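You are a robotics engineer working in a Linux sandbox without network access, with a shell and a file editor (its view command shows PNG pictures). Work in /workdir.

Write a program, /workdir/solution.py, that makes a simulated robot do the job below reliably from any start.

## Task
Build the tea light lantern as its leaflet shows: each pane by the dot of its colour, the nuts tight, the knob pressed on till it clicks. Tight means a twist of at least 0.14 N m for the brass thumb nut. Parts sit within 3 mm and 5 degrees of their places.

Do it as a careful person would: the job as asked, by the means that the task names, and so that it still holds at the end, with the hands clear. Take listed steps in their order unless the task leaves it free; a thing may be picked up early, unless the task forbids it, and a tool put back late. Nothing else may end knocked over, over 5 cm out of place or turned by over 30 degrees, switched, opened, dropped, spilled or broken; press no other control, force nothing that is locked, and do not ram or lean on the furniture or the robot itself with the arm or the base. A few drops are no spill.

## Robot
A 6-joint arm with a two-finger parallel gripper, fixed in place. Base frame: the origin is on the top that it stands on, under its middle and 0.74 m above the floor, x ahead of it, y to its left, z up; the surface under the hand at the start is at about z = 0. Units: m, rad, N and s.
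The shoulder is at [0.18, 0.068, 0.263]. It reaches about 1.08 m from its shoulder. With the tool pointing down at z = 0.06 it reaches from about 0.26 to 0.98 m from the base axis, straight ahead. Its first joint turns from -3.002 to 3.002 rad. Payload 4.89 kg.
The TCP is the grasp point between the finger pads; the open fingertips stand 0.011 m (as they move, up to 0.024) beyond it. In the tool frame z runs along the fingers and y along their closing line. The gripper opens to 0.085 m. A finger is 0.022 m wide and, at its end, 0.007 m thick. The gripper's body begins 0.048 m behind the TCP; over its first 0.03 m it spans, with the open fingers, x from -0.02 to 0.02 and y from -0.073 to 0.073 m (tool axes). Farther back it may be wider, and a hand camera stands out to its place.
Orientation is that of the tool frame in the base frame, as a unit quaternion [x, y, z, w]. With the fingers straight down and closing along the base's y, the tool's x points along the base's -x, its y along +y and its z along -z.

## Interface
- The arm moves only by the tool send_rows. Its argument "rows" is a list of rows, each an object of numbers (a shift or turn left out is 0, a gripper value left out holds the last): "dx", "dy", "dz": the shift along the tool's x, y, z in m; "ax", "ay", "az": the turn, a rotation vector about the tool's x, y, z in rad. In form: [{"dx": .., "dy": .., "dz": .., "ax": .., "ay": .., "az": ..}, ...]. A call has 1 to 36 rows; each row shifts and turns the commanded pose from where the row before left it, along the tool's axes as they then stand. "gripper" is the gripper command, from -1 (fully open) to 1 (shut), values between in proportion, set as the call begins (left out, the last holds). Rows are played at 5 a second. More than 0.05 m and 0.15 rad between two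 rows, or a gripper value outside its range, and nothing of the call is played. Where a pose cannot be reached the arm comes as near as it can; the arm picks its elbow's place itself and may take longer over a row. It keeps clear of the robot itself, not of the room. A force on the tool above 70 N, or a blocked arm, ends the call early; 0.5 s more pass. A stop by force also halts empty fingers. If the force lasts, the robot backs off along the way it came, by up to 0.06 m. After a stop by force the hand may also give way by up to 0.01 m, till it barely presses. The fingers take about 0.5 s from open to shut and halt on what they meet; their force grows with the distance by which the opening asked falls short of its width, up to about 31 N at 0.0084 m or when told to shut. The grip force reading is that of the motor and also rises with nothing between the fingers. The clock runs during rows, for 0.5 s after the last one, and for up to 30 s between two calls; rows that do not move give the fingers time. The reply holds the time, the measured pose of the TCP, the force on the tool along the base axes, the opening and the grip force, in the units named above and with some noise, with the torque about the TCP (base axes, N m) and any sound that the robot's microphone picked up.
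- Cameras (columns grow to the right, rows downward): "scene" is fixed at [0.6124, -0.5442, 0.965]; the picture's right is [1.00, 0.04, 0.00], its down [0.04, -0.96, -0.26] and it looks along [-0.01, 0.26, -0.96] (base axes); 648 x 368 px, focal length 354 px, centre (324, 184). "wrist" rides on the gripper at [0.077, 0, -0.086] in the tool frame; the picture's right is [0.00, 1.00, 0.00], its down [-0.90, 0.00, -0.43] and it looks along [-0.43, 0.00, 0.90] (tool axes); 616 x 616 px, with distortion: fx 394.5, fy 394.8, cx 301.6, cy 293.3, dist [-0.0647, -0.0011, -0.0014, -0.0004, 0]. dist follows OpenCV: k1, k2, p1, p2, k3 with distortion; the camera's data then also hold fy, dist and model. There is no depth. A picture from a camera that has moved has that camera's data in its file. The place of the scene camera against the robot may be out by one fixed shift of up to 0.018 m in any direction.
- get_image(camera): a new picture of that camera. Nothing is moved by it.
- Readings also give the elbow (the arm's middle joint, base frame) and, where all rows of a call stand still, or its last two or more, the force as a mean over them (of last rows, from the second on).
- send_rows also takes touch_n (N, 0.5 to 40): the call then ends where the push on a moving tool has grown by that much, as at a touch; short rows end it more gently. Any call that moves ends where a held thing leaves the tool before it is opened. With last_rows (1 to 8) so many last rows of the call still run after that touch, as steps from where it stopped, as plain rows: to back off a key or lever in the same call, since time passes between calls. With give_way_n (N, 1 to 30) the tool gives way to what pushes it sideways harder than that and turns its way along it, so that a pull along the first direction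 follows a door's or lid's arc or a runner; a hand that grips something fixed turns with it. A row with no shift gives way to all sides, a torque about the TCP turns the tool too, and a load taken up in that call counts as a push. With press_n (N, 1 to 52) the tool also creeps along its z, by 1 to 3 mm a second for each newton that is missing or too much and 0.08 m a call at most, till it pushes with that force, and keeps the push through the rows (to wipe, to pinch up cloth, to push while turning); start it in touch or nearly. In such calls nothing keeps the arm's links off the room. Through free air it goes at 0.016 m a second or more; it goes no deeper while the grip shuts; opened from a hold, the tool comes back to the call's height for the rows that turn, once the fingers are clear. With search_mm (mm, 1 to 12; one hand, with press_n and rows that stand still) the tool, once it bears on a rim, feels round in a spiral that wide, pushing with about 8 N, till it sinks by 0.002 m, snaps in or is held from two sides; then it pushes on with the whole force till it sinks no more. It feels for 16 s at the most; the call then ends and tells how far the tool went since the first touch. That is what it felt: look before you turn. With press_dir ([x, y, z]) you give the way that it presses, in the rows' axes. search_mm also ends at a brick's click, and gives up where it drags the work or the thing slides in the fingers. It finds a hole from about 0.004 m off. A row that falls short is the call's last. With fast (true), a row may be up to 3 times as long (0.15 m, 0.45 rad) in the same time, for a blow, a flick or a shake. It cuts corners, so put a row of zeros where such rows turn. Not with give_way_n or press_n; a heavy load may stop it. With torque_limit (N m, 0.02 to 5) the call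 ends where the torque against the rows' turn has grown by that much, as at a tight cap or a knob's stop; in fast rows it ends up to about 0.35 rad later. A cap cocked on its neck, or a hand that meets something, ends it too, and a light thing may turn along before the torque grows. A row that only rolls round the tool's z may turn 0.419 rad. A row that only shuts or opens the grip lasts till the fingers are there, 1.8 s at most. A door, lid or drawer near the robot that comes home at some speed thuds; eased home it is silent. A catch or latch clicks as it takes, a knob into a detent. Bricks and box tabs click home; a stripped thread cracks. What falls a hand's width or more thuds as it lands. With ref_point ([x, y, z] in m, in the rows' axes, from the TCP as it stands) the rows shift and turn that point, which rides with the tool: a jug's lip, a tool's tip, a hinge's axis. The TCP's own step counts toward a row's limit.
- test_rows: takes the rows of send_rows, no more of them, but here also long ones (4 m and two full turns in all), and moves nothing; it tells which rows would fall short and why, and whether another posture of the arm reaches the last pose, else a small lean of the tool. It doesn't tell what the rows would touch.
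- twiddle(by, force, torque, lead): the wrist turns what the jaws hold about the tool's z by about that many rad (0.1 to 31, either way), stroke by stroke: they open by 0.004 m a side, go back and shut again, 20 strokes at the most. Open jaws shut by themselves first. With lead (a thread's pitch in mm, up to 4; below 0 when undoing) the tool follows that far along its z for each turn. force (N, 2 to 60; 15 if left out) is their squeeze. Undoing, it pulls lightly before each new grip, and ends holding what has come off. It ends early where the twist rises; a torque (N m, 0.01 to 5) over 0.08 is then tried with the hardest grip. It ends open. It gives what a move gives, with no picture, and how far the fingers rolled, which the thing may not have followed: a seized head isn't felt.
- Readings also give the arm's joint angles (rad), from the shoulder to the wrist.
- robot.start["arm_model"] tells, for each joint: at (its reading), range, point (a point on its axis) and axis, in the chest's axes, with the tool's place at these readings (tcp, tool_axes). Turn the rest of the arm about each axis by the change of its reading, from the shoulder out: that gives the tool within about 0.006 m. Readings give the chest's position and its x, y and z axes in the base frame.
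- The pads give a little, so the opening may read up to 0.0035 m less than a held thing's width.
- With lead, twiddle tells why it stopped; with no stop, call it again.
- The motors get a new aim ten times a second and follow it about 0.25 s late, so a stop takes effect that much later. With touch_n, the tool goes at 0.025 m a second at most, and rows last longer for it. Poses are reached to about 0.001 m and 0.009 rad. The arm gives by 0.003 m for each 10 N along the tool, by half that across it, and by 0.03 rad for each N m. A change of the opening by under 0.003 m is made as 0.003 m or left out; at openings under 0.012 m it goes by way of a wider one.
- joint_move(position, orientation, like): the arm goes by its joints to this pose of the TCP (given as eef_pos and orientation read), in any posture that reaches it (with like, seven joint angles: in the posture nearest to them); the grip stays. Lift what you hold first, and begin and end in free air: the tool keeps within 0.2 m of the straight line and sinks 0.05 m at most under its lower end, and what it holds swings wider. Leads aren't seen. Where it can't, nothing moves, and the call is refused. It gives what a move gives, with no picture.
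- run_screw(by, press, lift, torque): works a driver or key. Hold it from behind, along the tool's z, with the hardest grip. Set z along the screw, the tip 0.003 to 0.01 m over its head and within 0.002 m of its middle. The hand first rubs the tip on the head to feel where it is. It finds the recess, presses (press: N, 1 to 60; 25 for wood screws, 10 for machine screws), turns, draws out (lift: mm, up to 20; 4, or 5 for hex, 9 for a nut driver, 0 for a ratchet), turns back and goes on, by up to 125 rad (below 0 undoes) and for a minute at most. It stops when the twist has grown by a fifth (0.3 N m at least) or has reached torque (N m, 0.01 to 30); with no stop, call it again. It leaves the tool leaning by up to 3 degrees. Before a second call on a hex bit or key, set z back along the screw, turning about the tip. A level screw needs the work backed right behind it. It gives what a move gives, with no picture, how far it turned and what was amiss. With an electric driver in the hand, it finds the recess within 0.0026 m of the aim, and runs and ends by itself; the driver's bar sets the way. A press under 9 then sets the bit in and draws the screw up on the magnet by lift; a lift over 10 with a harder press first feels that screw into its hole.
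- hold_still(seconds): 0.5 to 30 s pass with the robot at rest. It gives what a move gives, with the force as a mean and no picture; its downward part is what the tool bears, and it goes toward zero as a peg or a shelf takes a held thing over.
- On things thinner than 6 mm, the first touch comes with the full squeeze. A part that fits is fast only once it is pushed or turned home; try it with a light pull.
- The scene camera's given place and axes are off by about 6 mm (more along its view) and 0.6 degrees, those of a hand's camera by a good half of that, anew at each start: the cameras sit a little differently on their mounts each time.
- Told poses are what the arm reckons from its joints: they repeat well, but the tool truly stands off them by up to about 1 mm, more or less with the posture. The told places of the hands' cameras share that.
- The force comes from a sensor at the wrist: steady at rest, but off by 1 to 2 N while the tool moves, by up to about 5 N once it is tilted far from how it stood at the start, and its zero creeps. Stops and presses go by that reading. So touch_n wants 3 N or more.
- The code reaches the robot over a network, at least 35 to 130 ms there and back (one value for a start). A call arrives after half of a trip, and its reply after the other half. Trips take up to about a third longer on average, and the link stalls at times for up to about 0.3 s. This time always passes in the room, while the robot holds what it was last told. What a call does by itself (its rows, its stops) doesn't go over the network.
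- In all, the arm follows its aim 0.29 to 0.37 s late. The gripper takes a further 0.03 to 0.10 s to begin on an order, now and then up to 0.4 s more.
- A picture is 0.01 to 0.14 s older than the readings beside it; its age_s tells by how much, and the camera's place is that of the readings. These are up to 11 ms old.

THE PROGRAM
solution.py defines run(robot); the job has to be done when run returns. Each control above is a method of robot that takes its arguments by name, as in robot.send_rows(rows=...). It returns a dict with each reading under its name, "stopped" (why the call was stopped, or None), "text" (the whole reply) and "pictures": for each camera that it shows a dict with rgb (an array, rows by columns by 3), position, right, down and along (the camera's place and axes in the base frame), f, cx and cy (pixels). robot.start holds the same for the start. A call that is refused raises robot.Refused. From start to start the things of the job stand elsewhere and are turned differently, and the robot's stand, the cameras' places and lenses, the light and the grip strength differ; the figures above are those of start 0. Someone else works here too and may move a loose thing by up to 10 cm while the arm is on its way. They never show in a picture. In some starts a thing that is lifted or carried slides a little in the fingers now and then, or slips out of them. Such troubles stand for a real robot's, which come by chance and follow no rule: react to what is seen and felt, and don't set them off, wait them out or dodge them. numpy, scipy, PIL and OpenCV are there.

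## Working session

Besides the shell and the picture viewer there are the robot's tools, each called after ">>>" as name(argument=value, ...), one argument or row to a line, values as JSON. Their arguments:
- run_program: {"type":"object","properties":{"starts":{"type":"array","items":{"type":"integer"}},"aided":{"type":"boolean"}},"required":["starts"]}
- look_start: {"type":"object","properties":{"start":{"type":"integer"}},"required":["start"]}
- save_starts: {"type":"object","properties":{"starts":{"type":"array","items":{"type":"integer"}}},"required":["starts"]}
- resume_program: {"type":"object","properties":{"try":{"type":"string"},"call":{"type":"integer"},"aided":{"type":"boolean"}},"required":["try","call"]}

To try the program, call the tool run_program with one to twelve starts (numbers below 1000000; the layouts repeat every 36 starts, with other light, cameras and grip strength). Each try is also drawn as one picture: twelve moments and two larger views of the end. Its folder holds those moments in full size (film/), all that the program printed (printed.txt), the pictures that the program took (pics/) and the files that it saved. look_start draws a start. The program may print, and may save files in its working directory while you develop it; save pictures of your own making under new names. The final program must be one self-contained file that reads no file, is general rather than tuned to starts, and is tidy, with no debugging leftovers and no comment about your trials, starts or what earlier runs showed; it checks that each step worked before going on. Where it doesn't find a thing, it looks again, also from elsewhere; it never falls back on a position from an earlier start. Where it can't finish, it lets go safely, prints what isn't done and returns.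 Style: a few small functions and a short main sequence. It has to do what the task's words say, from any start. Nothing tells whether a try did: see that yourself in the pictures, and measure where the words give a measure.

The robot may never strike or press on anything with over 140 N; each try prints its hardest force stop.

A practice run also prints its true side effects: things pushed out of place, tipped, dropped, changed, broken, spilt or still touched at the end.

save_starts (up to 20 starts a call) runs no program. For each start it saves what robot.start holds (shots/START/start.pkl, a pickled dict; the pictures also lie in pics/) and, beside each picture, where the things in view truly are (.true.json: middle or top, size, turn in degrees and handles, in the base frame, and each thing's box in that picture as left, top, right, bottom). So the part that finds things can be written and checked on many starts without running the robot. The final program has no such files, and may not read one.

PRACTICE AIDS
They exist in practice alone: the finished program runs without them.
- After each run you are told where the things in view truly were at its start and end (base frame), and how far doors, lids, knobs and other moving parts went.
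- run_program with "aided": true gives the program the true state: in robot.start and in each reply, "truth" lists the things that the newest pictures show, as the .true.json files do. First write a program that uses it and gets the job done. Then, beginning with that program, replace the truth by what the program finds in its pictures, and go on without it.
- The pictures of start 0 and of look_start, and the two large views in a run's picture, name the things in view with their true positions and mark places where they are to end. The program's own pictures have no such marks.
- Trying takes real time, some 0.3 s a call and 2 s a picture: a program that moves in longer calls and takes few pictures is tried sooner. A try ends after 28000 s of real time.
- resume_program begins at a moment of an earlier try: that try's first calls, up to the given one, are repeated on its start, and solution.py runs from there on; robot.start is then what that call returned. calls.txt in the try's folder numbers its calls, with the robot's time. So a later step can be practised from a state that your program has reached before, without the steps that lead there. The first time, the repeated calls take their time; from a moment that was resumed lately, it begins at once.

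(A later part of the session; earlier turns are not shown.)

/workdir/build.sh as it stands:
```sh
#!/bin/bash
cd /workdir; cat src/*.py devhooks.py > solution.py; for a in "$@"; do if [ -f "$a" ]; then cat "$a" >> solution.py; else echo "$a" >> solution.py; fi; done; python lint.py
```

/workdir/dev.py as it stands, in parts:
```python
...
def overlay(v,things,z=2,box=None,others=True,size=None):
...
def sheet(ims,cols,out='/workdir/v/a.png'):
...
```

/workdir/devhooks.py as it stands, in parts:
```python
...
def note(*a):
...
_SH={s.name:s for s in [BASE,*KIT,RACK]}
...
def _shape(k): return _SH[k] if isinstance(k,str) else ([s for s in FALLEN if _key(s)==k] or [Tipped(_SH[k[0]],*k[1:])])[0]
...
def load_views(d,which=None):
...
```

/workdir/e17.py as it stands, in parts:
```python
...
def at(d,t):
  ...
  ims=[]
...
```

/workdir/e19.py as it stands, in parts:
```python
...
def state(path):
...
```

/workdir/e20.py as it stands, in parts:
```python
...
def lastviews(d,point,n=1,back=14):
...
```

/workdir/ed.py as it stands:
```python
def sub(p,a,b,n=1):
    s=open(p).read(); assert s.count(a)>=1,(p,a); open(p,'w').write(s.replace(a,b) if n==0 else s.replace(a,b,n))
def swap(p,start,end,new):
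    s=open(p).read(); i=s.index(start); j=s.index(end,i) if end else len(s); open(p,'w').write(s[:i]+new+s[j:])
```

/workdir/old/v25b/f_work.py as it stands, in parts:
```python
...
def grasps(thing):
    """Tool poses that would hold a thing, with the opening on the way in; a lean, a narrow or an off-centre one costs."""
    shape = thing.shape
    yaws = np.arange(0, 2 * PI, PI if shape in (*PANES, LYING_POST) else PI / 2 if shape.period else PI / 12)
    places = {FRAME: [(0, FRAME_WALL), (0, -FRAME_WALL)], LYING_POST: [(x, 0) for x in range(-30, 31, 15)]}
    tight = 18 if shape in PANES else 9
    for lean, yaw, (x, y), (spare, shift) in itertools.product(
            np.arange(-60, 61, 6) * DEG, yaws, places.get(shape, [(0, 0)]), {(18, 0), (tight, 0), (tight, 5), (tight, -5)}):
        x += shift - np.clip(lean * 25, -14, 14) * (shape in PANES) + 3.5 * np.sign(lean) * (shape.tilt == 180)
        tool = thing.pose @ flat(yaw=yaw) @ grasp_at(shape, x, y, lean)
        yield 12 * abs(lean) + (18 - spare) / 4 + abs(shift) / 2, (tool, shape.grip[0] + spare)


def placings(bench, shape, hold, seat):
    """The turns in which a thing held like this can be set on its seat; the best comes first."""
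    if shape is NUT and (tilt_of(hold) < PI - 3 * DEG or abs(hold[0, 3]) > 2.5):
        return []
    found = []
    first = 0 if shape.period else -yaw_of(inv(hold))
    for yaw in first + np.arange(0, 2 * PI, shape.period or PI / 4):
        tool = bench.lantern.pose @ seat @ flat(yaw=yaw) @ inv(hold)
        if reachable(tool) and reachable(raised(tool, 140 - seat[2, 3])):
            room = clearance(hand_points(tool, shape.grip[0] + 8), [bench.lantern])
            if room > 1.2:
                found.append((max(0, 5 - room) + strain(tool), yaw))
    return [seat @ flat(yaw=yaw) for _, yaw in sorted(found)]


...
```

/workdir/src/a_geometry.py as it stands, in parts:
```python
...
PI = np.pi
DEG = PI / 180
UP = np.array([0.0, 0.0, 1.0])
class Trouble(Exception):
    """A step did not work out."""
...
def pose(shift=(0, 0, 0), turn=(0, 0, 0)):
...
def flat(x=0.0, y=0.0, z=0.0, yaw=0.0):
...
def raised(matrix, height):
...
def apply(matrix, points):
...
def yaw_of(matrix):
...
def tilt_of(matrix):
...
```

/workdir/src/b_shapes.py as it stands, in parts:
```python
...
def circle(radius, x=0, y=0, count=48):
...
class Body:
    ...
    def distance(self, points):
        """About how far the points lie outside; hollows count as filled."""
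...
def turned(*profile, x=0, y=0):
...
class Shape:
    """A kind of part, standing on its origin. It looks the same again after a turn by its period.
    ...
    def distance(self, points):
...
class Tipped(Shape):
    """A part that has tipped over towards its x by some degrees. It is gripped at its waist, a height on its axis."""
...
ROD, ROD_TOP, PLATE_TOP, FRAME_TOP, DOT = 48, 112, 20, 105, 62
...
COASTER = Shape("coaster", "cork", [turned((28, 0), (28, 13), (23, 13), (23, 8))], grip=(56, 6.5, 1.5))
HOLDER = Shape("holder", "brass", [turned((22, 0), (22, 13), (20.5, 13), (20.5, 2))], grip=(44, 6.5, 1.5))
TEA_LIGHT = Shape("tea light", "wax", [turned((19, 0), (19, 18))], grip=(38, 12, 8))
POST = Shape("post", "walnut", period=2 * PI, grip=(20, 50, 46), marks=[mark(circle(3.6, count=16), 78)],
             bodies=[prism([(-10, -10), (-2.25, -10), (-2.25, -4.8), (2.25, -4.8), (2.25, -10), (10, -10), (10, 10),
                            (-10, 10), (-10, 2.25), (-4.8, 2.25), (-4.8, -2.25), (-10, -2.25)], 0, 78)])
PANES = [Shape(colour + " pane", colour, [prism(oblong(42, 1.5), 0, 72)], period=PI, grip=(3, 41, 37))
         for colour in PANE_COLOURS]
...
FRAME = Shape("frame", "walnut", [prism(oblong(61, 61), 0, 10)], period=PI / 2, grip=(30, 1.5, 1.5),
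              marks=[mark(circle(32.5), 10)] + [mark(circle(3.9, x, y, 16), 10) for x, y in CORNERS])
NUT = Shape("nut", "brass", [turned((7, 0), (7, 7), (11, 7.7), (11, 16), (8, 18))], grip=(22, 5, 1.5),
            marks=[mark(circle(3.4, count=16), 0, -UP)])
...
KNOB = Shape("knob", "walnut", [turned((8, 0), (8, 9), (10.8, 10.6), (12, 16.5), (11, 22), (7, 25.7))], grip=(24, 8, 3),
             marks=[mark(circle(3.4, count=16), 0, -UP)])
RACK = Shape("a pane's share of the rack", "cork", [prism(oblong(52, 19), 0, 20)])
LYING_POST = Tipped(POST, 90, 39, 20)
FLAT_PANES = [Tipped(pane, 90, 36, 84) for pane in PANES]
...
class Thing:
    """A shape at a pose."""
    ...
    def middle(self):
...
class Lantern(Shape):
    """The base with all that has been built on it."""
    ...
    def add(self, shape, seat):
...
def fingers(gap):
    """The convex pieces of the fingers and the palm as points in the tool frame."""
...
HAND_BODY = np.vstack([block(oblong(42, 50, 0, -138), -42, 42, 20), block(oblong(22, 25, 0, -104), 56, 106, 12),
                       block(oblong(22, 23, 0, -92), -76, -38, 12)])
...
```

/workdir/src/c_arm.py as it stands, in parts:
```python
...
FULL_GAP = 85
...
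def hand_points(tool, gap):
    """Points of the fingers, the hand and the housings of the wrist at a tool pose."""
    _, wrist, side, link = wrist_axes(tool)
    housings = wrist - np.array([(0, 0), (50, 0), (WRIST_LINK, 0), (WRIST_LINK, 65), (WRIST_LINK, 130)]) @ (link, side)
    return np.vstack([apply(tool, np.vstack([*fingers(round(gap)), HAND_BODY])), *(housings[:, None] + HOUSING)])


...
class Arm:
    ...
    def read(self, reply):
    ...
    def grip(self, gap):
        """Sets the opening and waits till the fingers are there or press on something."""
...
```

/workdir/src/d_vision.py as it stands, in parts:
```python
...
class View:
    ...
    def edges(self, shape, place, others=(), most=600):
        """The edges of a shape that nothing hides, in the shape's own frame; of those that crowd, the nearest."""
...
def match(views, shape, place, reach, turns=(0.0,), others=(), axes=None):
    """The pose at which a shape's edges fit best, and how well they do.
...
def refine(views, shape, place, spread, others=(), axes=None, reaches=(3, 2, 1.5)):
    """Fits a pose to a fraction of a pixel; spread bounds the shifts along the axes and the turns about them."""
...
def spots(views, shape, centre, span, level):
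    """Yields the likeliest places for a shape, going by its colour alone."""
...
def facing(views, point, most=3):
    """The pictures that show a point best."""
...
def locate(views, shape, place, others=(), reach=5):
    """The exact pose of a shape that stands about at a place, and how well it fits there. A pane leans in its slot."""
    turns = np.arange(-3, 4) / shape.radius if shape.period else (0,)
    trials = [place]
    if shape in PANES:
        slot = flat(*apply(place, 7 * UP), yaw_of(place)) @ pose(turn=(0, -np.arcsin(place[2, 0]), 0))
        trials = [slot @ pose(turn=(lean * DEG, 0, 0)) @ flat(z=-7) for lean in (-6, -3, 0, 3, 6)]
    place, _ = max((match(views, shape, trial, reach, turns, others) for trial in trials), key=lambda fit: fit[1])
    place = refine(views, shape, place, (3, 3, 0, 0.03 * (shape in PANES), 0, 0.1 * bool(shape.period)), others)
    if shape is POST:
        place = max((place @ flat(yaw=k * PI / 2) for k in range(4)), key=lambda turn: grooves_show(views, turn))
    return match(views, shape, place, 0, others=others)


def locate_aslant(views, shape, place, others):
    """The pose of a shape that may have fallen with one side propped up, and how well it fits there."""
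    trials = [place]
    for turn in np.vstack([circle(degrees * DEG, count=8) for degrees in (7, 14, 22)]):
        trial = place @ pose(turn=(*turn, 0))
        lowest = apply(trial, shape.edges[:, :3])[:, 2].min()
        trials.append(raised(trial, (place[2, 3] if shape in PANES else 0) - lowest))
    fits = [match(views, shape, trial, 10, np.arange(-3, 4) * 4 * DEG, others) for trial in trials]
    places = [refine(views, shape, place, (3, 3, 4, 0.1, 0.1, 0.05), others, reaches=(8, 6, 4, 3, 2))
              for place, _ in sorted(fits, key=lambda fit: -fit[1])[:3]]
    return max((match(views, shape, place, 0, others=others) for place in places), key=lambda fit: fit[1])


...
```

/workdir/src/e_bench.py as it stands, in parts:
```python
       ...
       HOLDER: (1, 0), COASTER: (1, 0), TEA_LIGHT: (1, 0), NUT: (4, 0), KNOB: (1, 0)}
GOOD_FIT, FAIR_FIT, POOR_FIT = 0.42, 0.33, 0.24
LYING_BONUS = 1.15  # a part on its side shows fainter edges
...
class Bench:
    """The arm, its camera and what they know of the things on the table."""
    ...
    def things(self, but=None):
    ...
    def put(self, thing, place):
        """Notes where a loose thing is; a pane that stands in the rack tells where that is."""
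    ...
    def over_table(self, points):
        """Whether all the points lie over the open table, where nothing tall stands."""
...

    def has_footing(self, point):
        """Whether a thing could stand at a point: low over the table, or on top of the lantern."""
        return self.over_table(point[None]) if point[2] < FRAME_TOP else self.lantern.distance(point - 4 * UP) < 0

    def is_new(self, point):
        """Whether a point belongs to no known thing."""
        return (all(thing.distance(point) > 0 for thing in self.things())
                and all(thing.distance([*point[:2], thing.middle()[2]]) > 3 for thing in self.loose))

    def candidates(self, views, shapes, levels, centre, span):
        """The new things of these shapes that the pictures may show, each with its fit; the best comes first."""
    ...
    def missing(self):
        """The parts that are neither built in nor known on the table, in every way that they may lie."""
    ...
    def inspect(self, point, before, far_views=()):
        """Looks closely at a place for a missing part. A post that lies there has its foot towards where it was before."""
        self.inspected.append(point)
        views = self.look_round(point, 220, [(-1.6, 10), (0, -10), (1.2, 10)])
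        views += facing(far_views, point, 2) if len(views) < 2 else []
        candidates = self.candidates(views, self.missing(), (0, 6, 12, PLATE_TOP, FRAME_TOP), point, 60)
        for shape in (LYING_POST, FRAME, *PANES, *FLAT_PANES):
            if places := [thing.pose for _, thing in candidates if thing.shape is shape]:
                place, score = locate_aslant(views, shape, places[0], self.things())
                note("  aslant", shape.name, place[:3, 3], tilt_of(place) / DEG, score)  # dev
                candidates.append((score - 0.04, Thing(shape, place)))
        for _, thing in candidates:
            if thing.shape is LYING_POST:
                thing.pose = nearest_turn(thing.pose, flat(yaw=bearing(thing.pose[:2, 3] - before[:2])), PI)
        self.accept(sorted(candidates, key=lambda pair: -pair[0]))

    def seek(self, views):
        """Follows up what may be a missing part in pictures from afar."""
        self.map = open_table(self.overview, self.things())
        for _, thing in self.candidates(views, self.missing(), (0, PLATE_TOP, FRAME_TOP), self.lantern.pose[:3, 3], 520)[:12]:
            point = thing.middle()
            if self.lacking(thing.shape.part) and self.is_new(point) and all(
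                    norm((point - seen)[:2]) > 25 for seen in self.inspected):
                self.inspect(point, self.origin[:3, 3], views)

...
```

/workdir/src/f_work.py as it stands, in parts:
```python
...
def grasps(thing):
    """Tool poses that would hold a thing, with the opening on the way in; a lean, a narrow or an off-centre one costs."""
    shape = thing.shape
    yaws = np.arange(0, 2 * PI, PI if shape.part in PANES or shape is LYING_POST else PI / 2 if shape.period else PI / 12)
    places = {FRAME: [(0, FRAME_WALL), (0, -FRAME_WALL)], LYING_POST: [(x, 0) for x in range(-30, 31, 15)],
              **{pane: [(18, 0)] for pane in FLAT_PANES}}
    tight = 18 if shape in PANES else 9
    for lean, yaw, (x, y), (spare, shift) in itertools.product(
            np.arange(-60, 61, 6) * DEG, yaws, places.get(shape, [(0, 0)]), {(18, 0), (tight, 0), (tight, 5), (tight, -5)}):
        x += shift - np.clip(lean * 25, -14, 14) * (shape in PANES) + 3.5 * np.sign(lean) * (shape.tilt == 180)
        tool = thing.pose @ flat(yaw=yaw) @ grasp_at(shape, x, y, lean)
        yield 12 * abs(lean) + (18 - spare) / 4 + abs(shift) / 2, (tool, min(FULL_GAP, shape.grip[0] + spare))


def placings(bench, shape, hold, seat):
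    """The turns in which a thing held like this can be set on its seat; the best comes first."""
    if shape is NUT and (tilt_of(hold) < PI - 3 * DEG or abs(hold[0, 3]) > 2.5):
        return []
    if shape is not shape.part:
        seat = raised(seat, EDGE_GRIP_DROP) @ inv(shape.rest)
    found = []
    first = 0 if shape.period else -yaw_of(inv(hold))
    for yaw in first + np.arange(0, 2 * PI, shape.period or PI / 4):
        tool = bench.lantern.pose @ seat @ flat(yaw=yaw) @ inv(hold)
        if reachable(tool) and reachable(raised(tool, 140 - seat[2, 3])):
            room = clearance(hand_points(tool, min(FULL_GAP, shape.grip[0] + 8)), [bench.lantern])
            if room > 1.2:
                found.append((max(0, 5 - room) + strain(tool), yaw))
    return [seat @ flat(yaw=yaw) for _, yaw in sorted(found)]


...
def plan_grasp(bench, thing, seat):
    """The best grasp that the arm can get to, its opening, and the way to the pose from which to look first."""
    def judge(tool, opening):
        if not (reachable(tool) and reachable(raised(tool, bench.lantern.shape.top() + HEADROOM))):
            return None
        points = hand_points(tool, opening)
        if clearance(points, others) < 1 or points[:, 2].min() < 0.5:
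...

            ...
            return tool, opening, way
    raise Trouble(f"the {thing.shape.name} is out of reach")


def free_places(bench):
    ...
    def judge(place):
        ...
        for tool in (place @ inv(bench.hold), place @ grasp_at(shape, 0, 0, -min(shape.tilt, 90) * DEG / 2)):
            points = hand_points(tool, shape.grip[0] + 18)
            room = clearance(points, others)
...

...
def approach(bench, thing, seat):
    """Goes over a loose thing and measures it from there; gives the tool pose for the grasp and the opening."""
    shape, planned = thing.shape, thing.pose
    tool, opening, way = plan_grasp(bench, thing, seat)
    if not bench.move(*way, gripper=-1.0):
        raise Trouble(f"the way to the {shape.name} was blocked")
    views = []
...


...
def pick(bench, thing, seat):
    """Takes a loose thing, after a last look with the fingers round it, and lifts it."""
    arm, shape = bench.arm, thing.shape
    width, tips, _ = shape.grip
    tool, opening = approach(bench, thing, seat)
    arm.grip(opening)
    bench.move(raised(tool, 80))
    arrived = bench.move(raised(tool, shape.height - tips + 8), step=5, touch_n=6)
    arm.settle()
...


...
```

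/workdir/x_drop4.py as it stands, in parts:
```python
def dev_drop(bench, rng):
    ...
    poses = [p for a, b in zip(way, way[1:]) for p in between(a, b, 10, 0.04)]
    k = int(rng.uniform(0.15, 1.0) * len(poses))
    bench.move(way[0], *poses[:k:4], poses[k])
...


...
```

```bash
cd /workdir && python - <<'E'
import glob,re,numpy as np
for d in sorted(glob.glob('runs/029_*')):
    L=open(d+'/log.txt').read().splitlines(); out=[]
    for i,l in enumerate(L):
        if 'drop at' in l or 'SLIP' in l:
            name=L[i+1].split('DROPPED ')[-1] if 'drop at' in l else 'SLIP '+l.split('SLIP ')[1].split(' at')[0]
            v=[float(x) for x in re.findall(r'\[(.*?)\]',l)[-1].split()]
            tr=[];ok=False
            for m in L[i+2:]:
                if 'CHECKPOINT' in m: ok=True;break
                if 'TROUBLE' in m: tr.append(m.split('TROUBLE ')[1].replace('the ','')[:22])
            out.append('%s@%s r%.0f %s%s'%(name,l[:4].strip(),max(abs(v[0]),abs(v[1])),'ok' if ok else 'FAIL',tr[:3] if tr else ''))
    print(d[9:],'; '.join(out))
E
python - <<'E'
import glob,re,numpy as np,pickle
out=[]
for d in sorted(glob.glob('/workdir/runs/02[0-9]_*')):
    try: L=open(d+'/log.txt').read().splitlines()
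    except: continue
    g=None
    for i,l in enumerate(L):
        if ' grasp ' in l: g=np.array([float(x) for x in re.findall(r'\[(.*?)\]',l)[0].split()]); 
        if 'closed' in l: t0=float(l[:4])
        if 'SLIP' in l:
            v=np.array([float(x) for x in re.findall(r'\[(.*?)\]',l)[-1].split()]); b=pickle.load(open(sorted(glob.glob(d+'/cp_*.pkl'))[0],'rb'))['base']
            p=np.linalg.inv(b)@np.r_[g[:2]+v[:2],0,1]; out.append('%s r%.0f dt%.0f'%(l.split('SLIP ')[1].split(' at')[0],abs(p[:2]).max(),float(l[:4])-t0))
print(len(out),'; '.join(out))
E
```

```text
start1 SLIP nut@66 r80 ok; coaster@146 r210 ok; holder@220 r194 ok; tea light@296 r94 ok; post@379 r137 ok; post@505 r50 ok; knob@1185 r82 ok
start10 tea light@218 r107 ok; red pane@456 r42 FAIL['no red pane was found']
start14 SLIP nut@67 r0 ok; SLIP coaster@116 r67 ok; holder@198 r18 FAIL['no holder was found']
start18 knob@927 r98 ok
start20 coaster@65 r17 ok; post@256 r42 ok; red pane@452 r63 ok; green pane@666 r19 FAIL['no green pane was foun']
start23 coaster@142 r57 ok['coaster slipped out of']; SLIP coaster@186 r40 ok; SLIP tea light@315 r192 FAIL['tea light has gone fro', 'tea light has gone fro', 'tea light has gone fro']
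start26 red pane@414 r137 ok; nut@850 r25 FAIL['no nut was found']
start28 SLIP nut@103 r1 ok; holder@188 r78 ok; tea light@269 r8 ok; post@349 r61 ok; post@488 r99 ok
start30 post@527 r102 ok; nut@1037 r136 ok; cowl@1253 r27 ok; knob@1327 r121 ok
start6 post@330 r56 ok['post has gone from its', 'post has gone from its']; red pane@586 r6 ok; green pane@852 r72 ok; nut@1083 r54 ok; cowl@1294 r61 ok; knob@1370 r199 okTraceback (most recent call last):
  File "<stdin>", line 11, in <module>
IndexError: list index out of range
```

```bash
cd /workdir && cat > slips.py <<'E'
import glob,re,numpy as np,pickle
out=[]
for d in sorted(glob.glob('/workdir/runs/0[1-9][0-9]_*')):
    cps=sorted(glob.glob(d+'/cp_*.pkl'))
    if not cps: continue
    L=open(d+'/log.txt').read().splitlines()
    g=None
    for i,l in enumerate(L):
        if ' grasp ' in l and '[' in l: g=np.array([float(x) for x in re.findall(r'\[(.*?)\]',l)[0].split()]); 
        if 'closed' in l: t0=float(l[:4])
        if 'SLIP' in l and ' at [' in l:
            v=np.array([float(x) for x in re.findall(r'\[(.*?)\]',l)[-1].split()]); b=pickle.load(open(cps[0],'rb'))['base']
            p=np.linalg.inv(b)@np.r_[g[:2]+v[:2],0,1]; out.append('%s %s r%.0f d%.0f dt%.0f'%(d[14:].replace('_start','/'),l.split('SLIP ')[1].split(' at')[0],abs(p[:2]).max(),np.hypot(*v[:2]),float(l[:4])-t0))
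print(len(out),'; '.join(out))
E
python slips.py; awk '$1>=305 && $1<=420' runs/029_start23/log.txt | cut -c1-200; awk '$1>=488' runs/029_start28/log.txt | grep -E "accept|TROUBLE|aslant" | cut -c1-120 | head; grep -E "candid|aslant|accept" runs/029_start14/log.txt | tail -5 | cut -c1-200
```

```text
31 020/11 nut r133 d60 dt5; 020/3 nut r104 d65 dt6; 020/33 cowl r91 d227 dt6; 020/4 frame r37 d233 dt5; 020/5 red pane r254 d26 dt4; 020/8 holder r163 d1 dt1; 024/11 nut r137 d18 dt4; 024/3 nut r167 d15 dt3; 024/33 green pane r264 d36 dt4; 024/5 nut r124 d106 dt5; 024/8 frame r74 d232 dt4; 025/33 yellow pane r137 d413 dt26; 025/45 nut r188 d294 dt6; 025/45 coaster r1 d239 dt12; 025/48 nut r87 d58 dt5; 025/48 tea light r0 d153 dt22; 025/52 nut r115 d16 dt3; 025/52 nut r154 d12 dt8; 025/53 nut r130 d0 dt2; 025/54 red pane r263 d15 dt3; 025/54 nut r143 d25 dt4; 025/54 knob r89 d84 dt4; 028/1 post r192 d26 dt3; 028/12 red pane r264 d2 dt2; 028/21 blue pane r251 d57 dt4; 029/1 nut r117 d89 dt5; 029/14 nut r246 d0 dt1; 029/14 coaster r145 d85 dt4; 029/23 coaster r0 d53 dt5; 029/23 tea light r1 d195 dt5; 029/28 nut r113 d1 dt2
 309   see tea light [0.18 -0.59 0.00] [0.00 0.00 0.00] 0.59 0.40
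 310   closed 38 34.00 37.20 12.40
 310   hold moved [0.18 0.07 0.00] [0.00 0.22 0.00] 0.54
 312   seat [0.00 0.00 27.5] 0.15
 315     stop [635.2 -267.7 174.6] gap 34.00 stopped in row 11: the held thing left the tool; the commanded pose is now the measured one 
 315 SLIP tea light at [-36.5 -191.9 139.0] 34.00 34.00 0.00
 315 TROUBLE the tea light slipped out of the fingers
 315 opped in row 11: the held thing left the tool; the commanded pose is now the measured one
 322   see cowl [0.05 0.11 0.00] [0.00 0.00 0.00] 0.66 1.00
 322 candidates tea light t0 [ 662. -243.   20.] 0.50;
 335 candidates tea light t0 [ 665. -244.   20.] 0.46; tea light t0 [ 665. -245.   12.] 0.43;
 335 accept tea light 0 [664.9 -243.7 20.0] 0.00 0.46
 335 grasp tea light 0 [664.9 -243.7 54.7] posture [-0.59 2.29 272.7] lean 0.00 way 3 opening 56 hold x 0.00
 343   see tea light [-1.32 2.65 0.00] [0.00 0.00 0.00] 0.49 0.86
 351   see tea light [-0.06 0.04 0.00] [0.00 0.00 0.00] 0.34 0.10
 351 TROUBLE the tea light has gone from its place
 361   see cowl [-0.18 0.03 0.00] [0.00 0.00 0.00] 0.72 0.97
 361   see nut [0.80 -0.00 0.00] [0.00 0.00 0.00] 0.65 1.00
 361 candidates tea light t0 [ 662. -243.   20.] 0.49;
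 374 candidates tea light t0 [ 664. -245.   20.] 0.46; tea light t0 [ 665. -243.   12.] 0.45;
 374 accept tea light 0 [663.7 -244.7 20.0] 0.00 0.46
 374 grasp tea light 0 [663.7 -244.7 54.7] posture [-0.59 2.29 273.5] lean 0.00 way 3 opening 56 hold x -0.00
 382   see tea light [-0.05 3.90 0.00] [0.00 0.00 0.00] 0.49 0.95
 390   see tea light [0.09 -0.36 0.00] [0.00 0.00 0.00] 0.34 0.03
 390 TROUBLE the tea light has gone from its place
 400   see cowl [-0.03 -0.02 0.00] [0.00 0.00 0.00] 0.70 0.97
 400   see nut [-0.14 -0.12 0.00] [0.00 0.00 0.00] 0.66 1.00
 400 candidates tea light t0 [ 663. -245.   20.] 0.41;
 413 candidates tea light t0 [ 664. -245.   20.] 0.48; tea light t0 [ 665. -244.   12.] 0.46;
 413 accept tea light 0 [664.0 -245.3 20.0] 0.00 0.48
 413 grasp tea light 0 [664.0 -245.3 54.7] posture [-0.59 2.29 273.0] lean 0.00 way 3 opening 56 hold x 0.00
 489 TROUBLE DROPPED post
 513   aslant post [582.9 -260.8 -0.46] 0.64 0.71
 513 accept post 90 [582.6 -260.9 0.00] 37.82 0.81
 568 TROUBLE the post is out of reach
 581 TROUBLE the post is out of reach
 592 TROUBLE the post is out of reach
 603 TROUBLE the post is out of reach
 614 TROUBLE the post is out of reach
 625 TROUBLE the post is out of reach
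 636 TROUBLE the post is out of reach
 137 accept coaster 0 [33.1 -417.2 0.00] 0.00 0.70
 208 candidates
 230 candidates
 246 candidates
 261 candidates
```

```bash
cd /workdir && python - <<'E'
from e20 import *
ims=[]
for k,p in ((10,(530,-175,61)),(14,(184,-649,36)),(20,(492,-346,59)),(23,(665,-243,43)),(26,(643,-323,100)),(28,(583,-261,10))):
    vs=lastviews(f'runs/029_start{k}',p,2,25)
    t=Thing(Shape('x','x',[turned((85,0),(85,1))]),flat(*p))
    ims.append(overlay(vs[0],[],box=t,size=450))
sheet(ims,3)
E
```

```text
(no output)
```

View /workdir/v/a.png

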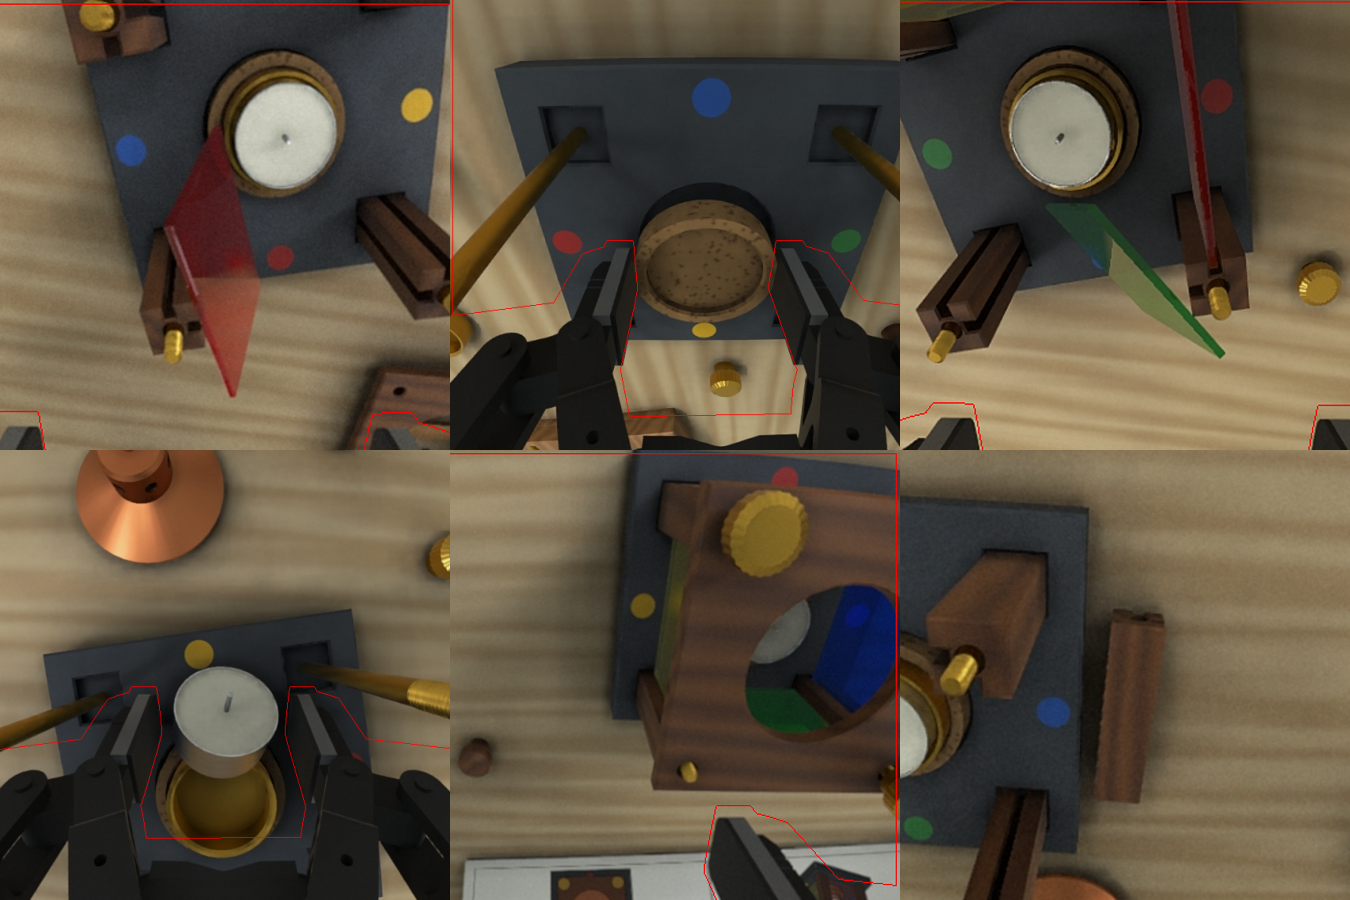

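```bash
cd /workdir && python - <<'E'
from ed import *
b='src/b_shapes.py'; d='src/d_vision.py'; e='src/e_bench.py'; f='src/f_work.py'; g='src/g_main.py'
swap(d,"    trials = [place]\n    for turn in np.vstack","    places = [refine(",'''    trials = [place]
    for turn in np.vstack([circle(degrees * DEG, count=8) for degrees in (7, 15, 24)]):
        trial = place @ pose(UP * shape.height / 2, (*turn, 0)) @ flat(z=-shape.height / 2)
        lowest = apply(trial, shape.edges[:, :3])[:, 2].min()
        trials += [raised(trial, level - lowest) for level in {max(0, place[2, 3] - depth) for depth in (0, 7, 14, 21)}]
    turns = np.arange(-3, 4) * 4 * DEG if shape.period else (0,)
    fits = [match(views, shape, trial, 10, turns, others) for trial in trials]
''')
sub(d,"(3, 3, 4, 0.1, 0.1, 0.05), others,","(3, 3, 4, 0.1, 0.1, 0.05 * bool(shape.period)), others,")
sub(b,"POST = Shape(","TEA_LIGHT.inside[:, 2] = TEA_LIGHT.height  # only its top shows the wax\nPOST = Shape(")
sub(b,"LYING_POST = Tipped(POST, 90, 39, 20)","LYING_POST, POST_BY_ENDS = Tipped(POST, 90, 39, 20), Tipped(POST, 90, 39, 78)")
swap(e,"        candidates = self.candidates(views, self.missing(), (0, 6, 12, PLATE_TOP","        for _, thing in candidates:\n            if thing.shape is LYING_POST",'''        candidates = self.candidates(views, self.missing(), (6, 12, *self.levels()), point, 60)
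        for score, thing in {thing.shape: (score, thing) for score, thing in reversed(candidates)}.values():
            if score < CLEAR_FIT and thing.shape.part not in (NUT, KNOB):
                place, score = locate_aslant(views, thing.shape, thing.pose, self.things())
                note("  aslant", thing.shape.name, place[:3, 3], tilt_of(place) / DEG, score)  # dev
                candidates.append((score - 0.04, Thing(thing.shape, place)))
''')
sub(e,"GOOD_FIT, FAIR_FIT, POOR_FIT = 0.42, 0.33, 0.24","CLEAR_FIT, GOOD_FIT, FAIR_FIT, POOR_FIT = 0.7, 0.42, 0.33, 0.24")
sub(e,"self.missing(), (0, PLATE_TOP, FRAME_TOP), self","self.missing(), self.levels(), self")
swap(e,"    def has_footing(","    def is_new(",'''    def levels(self):
        """The heights at which a dropped thing may come to rest."""
        return [0, PLATE_TOP] + [part.pose[2, 3] + part.shape.height
                                 for part in self.lantern.shape.parts if part.shape in (COASTER, HOLDER, FRAME)]

    def has_footing(self, point):
        """Whether a thing could stand at a point: low over the table, or on the lantern."""
        return self.over_table(point[None]) if point[2] <= PLATE_TOP else self.lantern.distance(point - 4 * UP) < 9

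''')
sub(f,"PI if shape.part in PANES or shape is LYING_POST else PI / 2 if shape.period else PI / 12)","PI if shape.period == PI else PI / 2 if shape.period else PI / 12)\n    yaws += PI / 2 * (shape is POST_BY_ENDS)")
sub(f,'''    raise Trouble(f"the {thing.shape.name} is out of reach")''','''    if thing.shape is LYING_POST:
        thing.shape = POST_BY_ENDS
        return plan_grasp(bench, thing, seat)
    raise Trouble(f"the {thing.shape.name} is out of reach")''')
sub(f,'''    shape, planned = thing.shape, thing.pose
    tool, opening, way = plan_grasp(bench, thing, seat)
''','''    tool, opening, way = plan_grasp(bench, thing, seat)
    shape, planned = thing.shape, thing.pose
''')
sub(f,'''    arm, shape = bench.arm, thing.shape
    width, tips, _ = shape.grip
    tool, opening = approach(bench, thing, seat)
''','''    tool, opening = approach(bench, thing, seat)
    arm, shape = bench.arm, thing.shape
    width, tips, _ = shape.grip
''')
sub(f,"hand_points(tool, shape.grip[0] + 18)","hand_points(tool, shape.grip[0] + 18)")
sub(f,"hand_points(tool, min(FULL_GAP, shape.grip[0] + 8)), [bench.lantern])","hand_points(tool, shape.grip[0] + 8), [bench.lantern])")
sub('src/c_arm.py',"*fingers(round(gap)), HAND_BODY","*fingers(min(FULL_GAP, round(gap))), HAND_BODY")
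sub(f,"(tool, min(FULL_GAP, shape.grip[0] + spare))","(tool, shape.grip[0] + spare)")
sub('x_drop4.py',"k = int(rng.uniform(0.15, 1.0) * len(poses))","k = int(rng.uniform(DEV_FROM, 1.0) * len(poses))")
E
cat > e21.py <<'E'
from e20 import *
from e19 import state
ims=[]
for run,t,sh,name in (('029_start23',335,TEA_LIGHT,'white'),('029_start14',208,HOLDER,'holder'),('029_start10',470,PANES[0],'red'),('029_start20',680,PANES[2],'green')):
    d='runs/'+run; n=at(d,t); vs=load_views(d,range(n-2,n+1)); b=state(sorted(glob.glob(d+'/cp_*'))[-1]); b.loose=vs[-1].things[:-4] if sh not in PANES else [x for x in vs[-1].things if x.shape is not RACK]
    x=[x for x in tr(vs[-1]) if name in x['name']][0]; pt=np.array(x['centre'])*1000
    vs=facing(load_views(d,range(n-4,n+8)),pt,3)
    c=b.candidates(vs,b.missing(),(6,12,*b.levels()),pt,60); print(run,pt,x['tilt'],x['yaw'],[(round(s,2),t.shape.tilt,t.pose[:3,3]) for s,t in c[:4]])
    if not c: continue
    sh=c[0][1].shape; t0=time.time(); p,s=locate_aslant(vs,sh,c[0][1].pose,b.things())
    print('  ',s,Thing(sh,p).middle(),tilt_of(p)/DEG,yaw_of(p)/DEG,time.time()-t0)
    for v in vs: ims.append(overlay(v,[Thing(sh,p)],box=Thing(sh,p),size=300))
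sheet(ims,6)
E
python e21.py
```

```text
029_start23 [ 664. -242.   44.] 44 -82.0 []
029_start14 [ 184. -649.   36.] 0 67.0 []
029_start10 [ 507. -163.  111.] 39 -29.0 []
029_start20 [ 492. -346.   59.] 90 -180.0 []Traceback (most recent call last):
  File "/workdir/e21.py", line 13, in <module>
    sheet(ims,6)
    ~~~~~^^^^^^^
  File "/workdir/dev.py", line 38, in sheet
    cv2.imwrite(out,np.vstack([np.hstack(ims[i:i+cols]) for i in range(0,len(ims),cols)]))
                    ~~~~~~~~~^^^^^^^^^^^^^^^^^^^^^^^^^^^^^^^^^^^^^^^^^^^^^^^^^^^^^^^^^^^^
    return _nx.concatenate(arrs, 0, dtype=dtype, casting=casting)
           ~~~~~~~~~~~~~~~^^^^^^^^^^^^^^^^^^^^^^^^^^^^^^^^^^^^^^^
ValueError: need at least one array to concatenate
```

View /workdir/v/a.png

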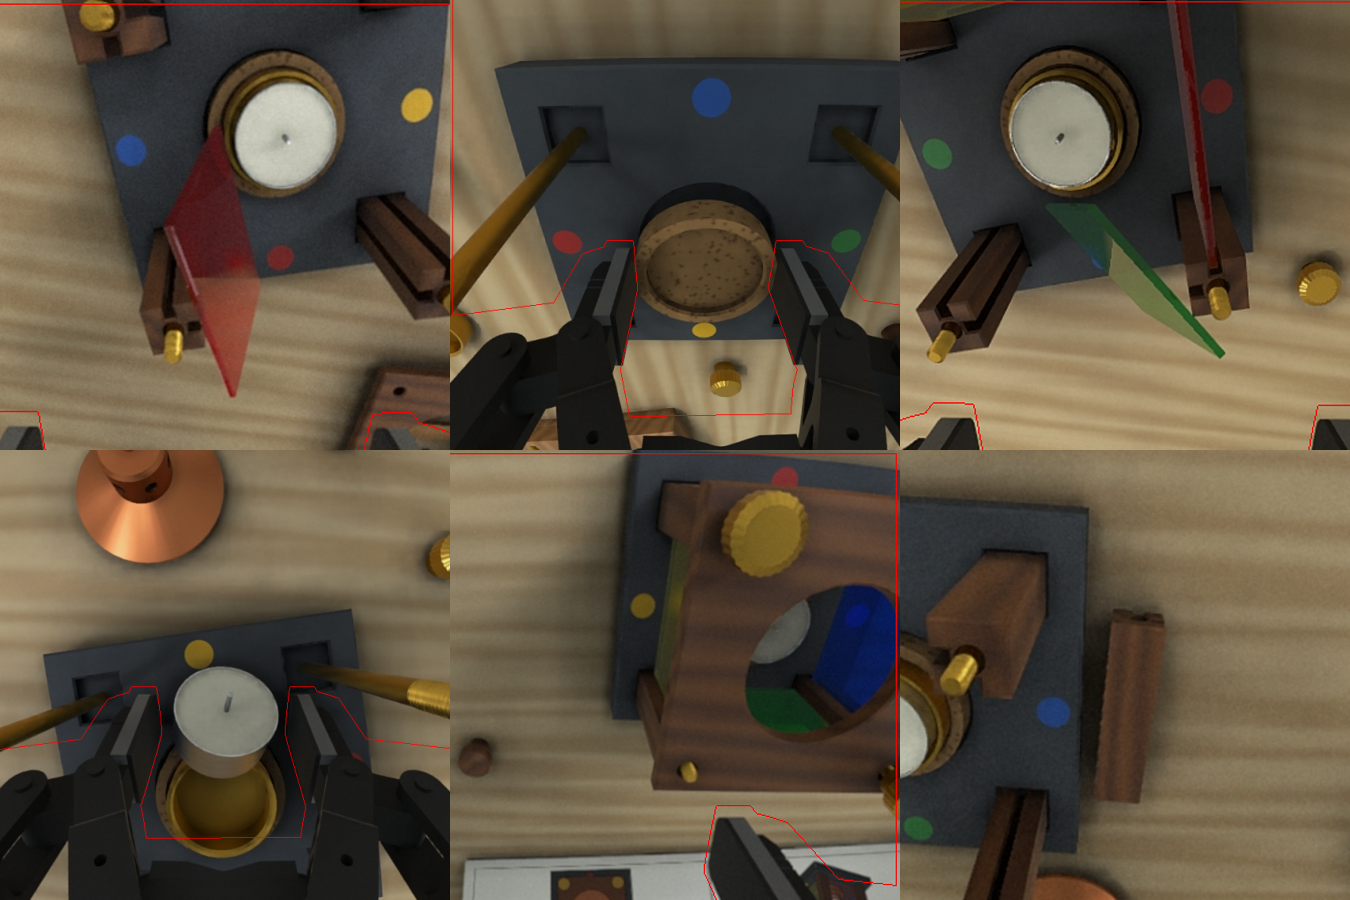

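```bash
cd /workdir && sed -n 1,14p e19.py; cat > e21.py <<'E'
from e20 import *
from e19 import state
ims=[]
for run,t,sh,name in (('029_start23',335,TEA_LIGHT,'white'),('029_start14',208,HOLDER,'holder'),('029_start10',470,PANES[0],'red'),('029_start20',680,PANES[2],'green')):
    d='runs/'+run; n=at(d,t); vs=load_views(d,range(n-2,n+1)); b=state(sorted(glob.glob(d+'/cp_*'))[-1]); b.loose=[x for x in b.loose if x.shape is not sh]
    x=[x for x in tr(vs[-1]) if name in x['name']][0]; pt=np.array(x['centre'])*1000
    vs=facing(load_views(d,range(n-2,n+8)),pt,3)
    print([s.name for s in b.missing()],b.levels(),[np.round(s) for s in itertools.islice(spots(vs,sh,pt,60,20),3)])
    c=b.candidates(vs,b.missing(),(6,12,*b.levels()),pt,60); print(run,pt,x['tilt'],x['yaw'],[(round(s,2),t.shape.tilt,t.pose[:3,3]) for s,t in c[:4]])
    if not c: continue
    sh=c[0][1].shape; t0=time.time(); p,s=locate_aslant(vs,sh,c[0][1].pose,b.things())
    print('  ',s,Thing(sh,p).middle(),tilt_of(p)/DEG,yaw_of(p)/DEG,time.time()-t0)
    for v in vs: ims.append(overlay(v,[Thing(sh,p)],box=Thing(sh,p),size=300))
sheet(ims,6)
E
python e21.py
```

```text
from e6 import *
import collections
def state(path):
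    d=pickle.load(open(path,'rb')); b=FB([Thing(BASE,d['base'])])
    b.racks={dev._SH[n]:Thing(RACK,p) for n,p in d['racks']}
    for n,p in d['loose']: b.put(Thing(dev._shape(n),p),p)
    for n,p in d['built']: b.lantern.shape.add(dev._SH[n],p)
    return b
if __name__=='__main__':
    b=state(sys.argv[1]); th=[t for t in b.loose if t.shape is NUT][0]; others=b.things(but=th)
    print((inv(b.lantern.pose)@th.pose)[:3,3],[(t.shape.name,(inv(b.lantern.pose)@t.pose)[:2,3]) for t in others])
    res=[]
    for c,(tool,op) in grasps(th):
        if not (reachable(tool) and reachable(raised(tool,b.lantern.shape.top()+HEADROOM))): continue
['tea light'] [0, 20, np.float64(30.0), np.float64(38.5)] []
029_start23 [ 664. -242.   44.] 44 -82.0 []
['holder'] [0, 20, np.float64(30.0)] []
029_start14 [ 184. -649.   36.] 0 67.0 []
['red pane', 'red pane'] [0, 20, np.float64(30.0), np.float64(38.5)] []
029_start10 [ 507. -163.  111.] 39 -29.0 []
['green pane', 'green pane'] [0, 20, np.float64(30.0), np.float64(38.5)] []
029_start20 [ 492. -346.   59.] 90 -180.0 []Traceback (most recent call last):
  File "/workdir/e21.py", line 14, in <module>
    sheet(ims,6)
    ~~~~~^^^^^^^
  File "/workdir/dev.py", line 38, in sheet
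    cv2.imwrite(out,np.vstack([np.hstack(ims[i:i+cols]) for i in range(0,len(ims),cols)]))
                    ~~~~~~~~~^^^^^^^^^^^^^^^^^^^^^^^^^^^^^^^^^^^^^^^^^^^^^^^^^^^^^^^^^^^^
    return _nx.concatenate(arrs, 0, dtype=dtype, casting=casting)
           ~~~~~~~~~~~~~~~^^^^^^^^^^^^^^^^^^^^^^^^^^^^^^^^^^^^^^^
ValueError: need at least one array to concatenate
```

```bash
cd /workdir && sed -n 1,22p e6.py | cut -c1-200
```

```text
from dev import *
import dev
dev.note=lambda *a:None
dev.doubt=lambda p,v:0
dev.colour_share=lambda v,c,p:(np.ones(p.shape[:-1]),1)
class FA:
    pose=flat(500,-300,200)
    def can_pass(s,*w): return all(reachable(t) and strain(t)<2.5 for t in w)
class FB(Bench):
    def __init__(s,T):
        s.arm=FA(); s.overview=[]; s.held=None; s.racks={}; s.bumps=[]; s.seat=CAM; s.loose=[]
        s.lantern=Thing(Lantern(),[t for t in T if t.shape is BASE][0].pose)
        for t in T:
            if t.shape is not BASE: s.put(t,t.pose)
    def route(s,g): return [g] if s.arm.can_pass(g) else None
def layout(k):
    U=[]
    for t in truth(k):
        if not any(u.shape is t.shape and norm(u.pose[:3,3]-t.pose[:3,3])<5 for u in U): U.append(t)
    return U
if __name__=='__main__':
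  for k in eval(sys.argv[1]):
```

```bash
cd /workdir && python - <<'E'
from ed import *
sub('src/d_vision.py',"[circle(degrees * DEG, count=8) for degrees in (7, 15, 24)]","[circle(degrees * DEG, count=6 + degrees // 4) for degrees in (7, 15, 24, 34, 45)]")
sub('e21.py',"from e19 import state\n",'''def state(path):
    d=pickle.load(open(path,'rb')); b=Bench.__new__(Bench); b.loose=[]; b.map=None; b.lantern=Thing(Lantern(),d['base'])
    b.racks={dev._SH[n]:Thing(RACK,p) for n,p in d['racks']}
    for n,p in d['loose']: b.put(Thing(dev._shape(n),p),p)
    for n,p in d['built']: b.lantern.shape.add(dev._SH[n],p)
    return b
''')
sub('e21.py',"('029_start10',470","('029_start10',660")
E
python e21.py
```

```text
['tea light'] [0, 20, np.float64(30.0), np.float64(38.5)] [array([ 662., -244.,   20.])]
029_start23 [ 664. -242.   44.] 44 -82.0 [(np.float64(0.49), 0, array([ 663.65, -241.03,   20.  ])), (np.float64(0.45), 0, array([ 659.73, -242.49,   12.  ])), (np.float64(0.43), 0, array([ 666.57, -239.45,   30.  ]))]
   0.8227760144606966 [ 662.28 -242.84   42.05] 43.66164257747091 -3.6387567505627967 3.1916255950927734
['holder'] [0, 20, np.float64(30.0)] [array([ 184., -651.,   20.]), array([ 196., -704.,   20.])]
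029_start14 [ 184. -649.   36.] 0 67.0 [(np.float64(0.78), 0, array([ 183.9, -648.1,   30. ]))]
   0.8250872014435373 [ 183.92 -648.71   36.42] 4.1289240132866505 0.20512251512426122 3.4109814167022705
['red pane', 'red pane'] [0, 20, np.float64(30.0), np.float64(38.5)] [array([ 529., -180.,   20.])]
029_start10 [ 530. -175.   61.] 19 -111.0 [(np.float64(0.42), 0, array([ 545.22, -176.37,   20.  ])), (np.float64(0.37), 0, array([ 547.15, -173.13,   11.94])), (np.float64(0.35), 0, array([ 547.19, -168.05,   -0.06])), (np.float64(0.35), 0, array([ 538.83, -176.03,   30.  ]))]
   0.4800745975803838 [ 551.37 -178.4    55.23] 15.367003768758567 71.80220591536184 16.845110177993774
['green pane', 'green pane'] [0, 20, np.float64(30.0), np.float64(38.5)] [array([ 495., -346.,   20.])]
029_start20 [ 492. -346.   59.] 90 -180.0 [(np.float64(0.45), 90, array([ 513.04, -345.31,   20.  ])), (np.float64(0.3), 0, array([ 515.32, -338.29,    0.2 ])), (np.float64(0.29), 0, array([ 519.2 , -337.48,   11.91])), (np.float64(0.29), 0, array([ 517.29, -338.38,    5.99]))]
   0.44417053602777146 [ 512.81 -345.31   17.06] 4.470792457333648 90.2074067493934 22.60776948928833
```

View /workdir/v/a.png

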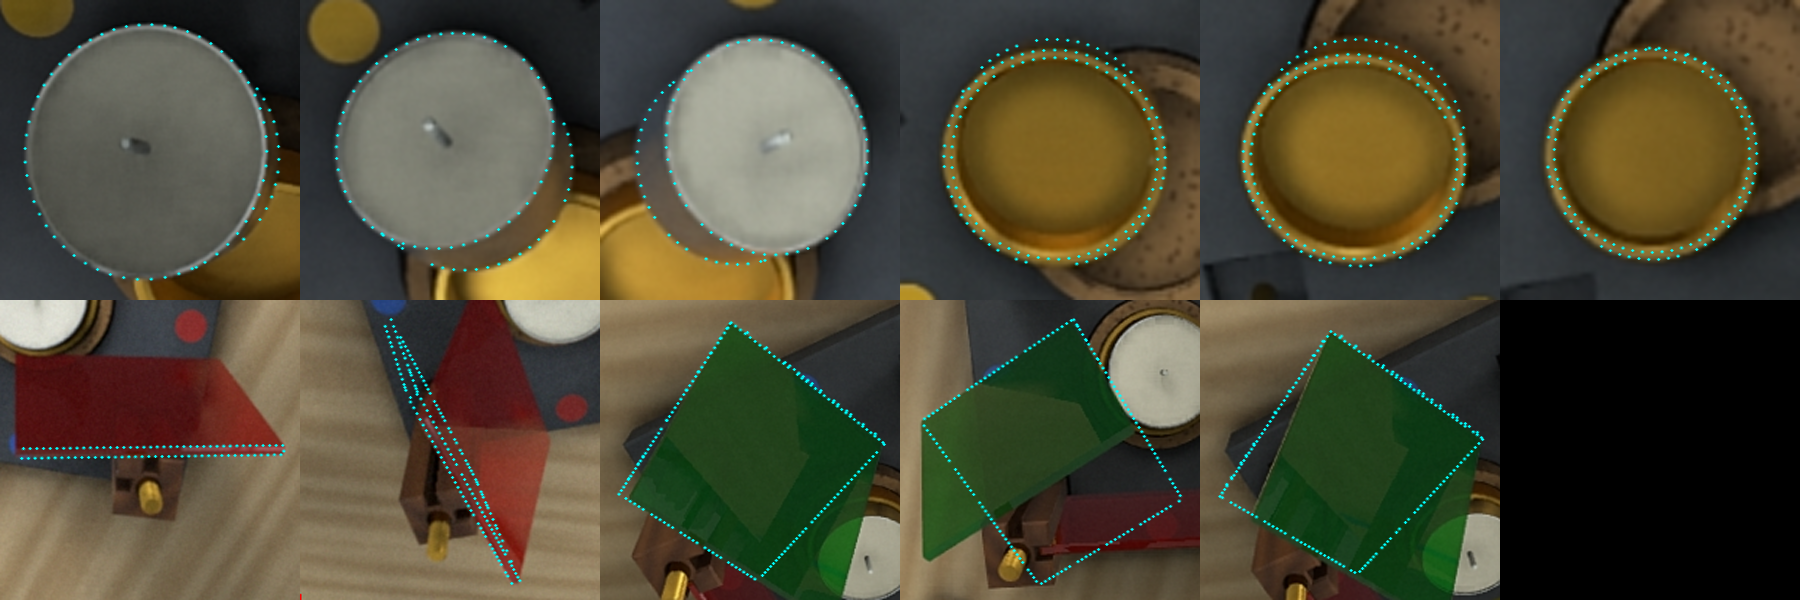

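```bash
cd /workdir && python - <<'E'
from ed import *
sub('src/d_vision.py',"match(views, shape, trial, 10, turns, others) for trial in trials]","match(views, shape, trial, 0.6 * shape.radius, turns, others) for trial in trials]")
sub('src/d_vision.py',"turns = np.arange(-3, 4) * 4 * DEG if shape.period","turns = np.arange(-2, 3) * 5 * DEG if shape.period")
E
python e21.py | grep -v "^\['" | cut -c1-90; cat > e22.py <<'E'
from e20 import *
for k,t,sh,pl,name in ((1,310,LYING_POST,flat(543.9,14.2,0,127.8*DEG),'post'),(12,489,FLAT_PANES[0],flat(422.3,-342.1,20,155.2*DEG),'red'),(21,964,PANES[3],flat(825.5,-370.2,12,147*DEG),'blue')):
    d=f'runs/028_start{k}'; n=at(d,t); vs=load_views(d,[n-2,n-1,n]); oth=vs[-1].things+[vs[-1].lantern]
    t0=time.time(); p,s=locate_aslant(vs,sh,pl,oth)
    print(k,s,Thing(sh,p).middle(),tilt_of(p)/DEG,yaw_of(p)/DEG,time.time()-t0,[(x['centre'],x['tilt'],x['yaw']) for x in tr(vs[-1]) if name in x['name'] and norm(np.array(x['centre'])*1000-p[:3,3])<60])
E
python e22.py
```

```text
029_start23 [ 664. -242.   44.] 44 -82.0 [(np.float64(0.49), 0, array([ 663.65, -241.03,  
   0.8229465645813643 [ 662.28 -242.84   42.05] 43.661994373901656 -3.6378367020493023 3.3
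029_start14 [ 184. -649.   36.] 0 67.0 [(np.float64(0.78), 0, array([ 183.9, -648.1,   30.
   0.8261866038699723 [ 183.9  -648.76   36.51] 4.548279560322123 0.21694324536426585 3.58
029_start10 [ 530. -175.   61.] 19 -111.0 [(np.float64(0.42), 0, array([ 545.22, -176.37, 
   0.6526110863390227 [ 529.89 -175.08   61.52] 18.490603091495654 69.2418617344813 11.969
029_start20 [ 492. -346.   59.] 90 -180.0 [(np.float64(0.45), 90, array([ 513.04, -345.31,
   0.4627605646892927 [ 512.81 -345.28   17.07] 4.516583599002308 90.21551312580212 17.522
1 0.6120427449436444 [539.71   8.08  25.51] 25.472172780367785 138.87150159521522 4.772476673126221 [([0.539, 0.008, 0.025], 65, 141.0)]
12 0.8067805850411741 [ 420.6  -340.83   13.82] 22.512278236289873 155.14188724684735 12.92940378189087 [([0.42, -0.341, 0.014], 111, 65.0)]
21 0.641266751359818 [ 830.02 -372.36   51.95] 10.871909436556722 145.13980347435376 9.411059379577637 [([0.83, -0.373, 0.049], 11, -35.0)]
```

```bash
cd /workdir && ./build.sh x_drop4.py DEV_BY=1 DEV_MOST=14 DEV_STOP=3 DEV_FROM=0.7 'DEV_SHARE=dict(coaster=1,holder=1,light=1)'; cat > drops.py <<'E'
import glob,re,sys,numpy as np
for d in sorted(glob.glob('runs/%s_*'%sys.argv[1])):
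    L=open(d+'/log.txt').read().splitlines(); out=[]
    for i,l in enumerate(L):
        if 'drop at' in l or 'SLIP' in l:
            name=L[i+1].split('DROPPED ')[-1] if 'drop at' in l else 'SLIP '+l.split('SLIP ')[1].split(' at')[0]
            v=[float(x) for x in re.findall(r'\[(.*?)\]',l)[-1].split()]
            tr=[];ok=False
            for m in L[i+2:]:
                if 'CHECKPOINT' in m: ok=True;break
                if 'TROUBLE' in m: tr.append(m.split('TROUBLE ')[1].replace('the ','')[:22])
            out.append('%s@%s r%.0f %s%s'%(name,l[:4].strip(),max(abs(v[0]),abs(v[1])),'ok' if ok else 'FAIL',tr[:3] if tr else ''))
    print(d[9:],'; '.join(out))
E
```

```text
unused []
```

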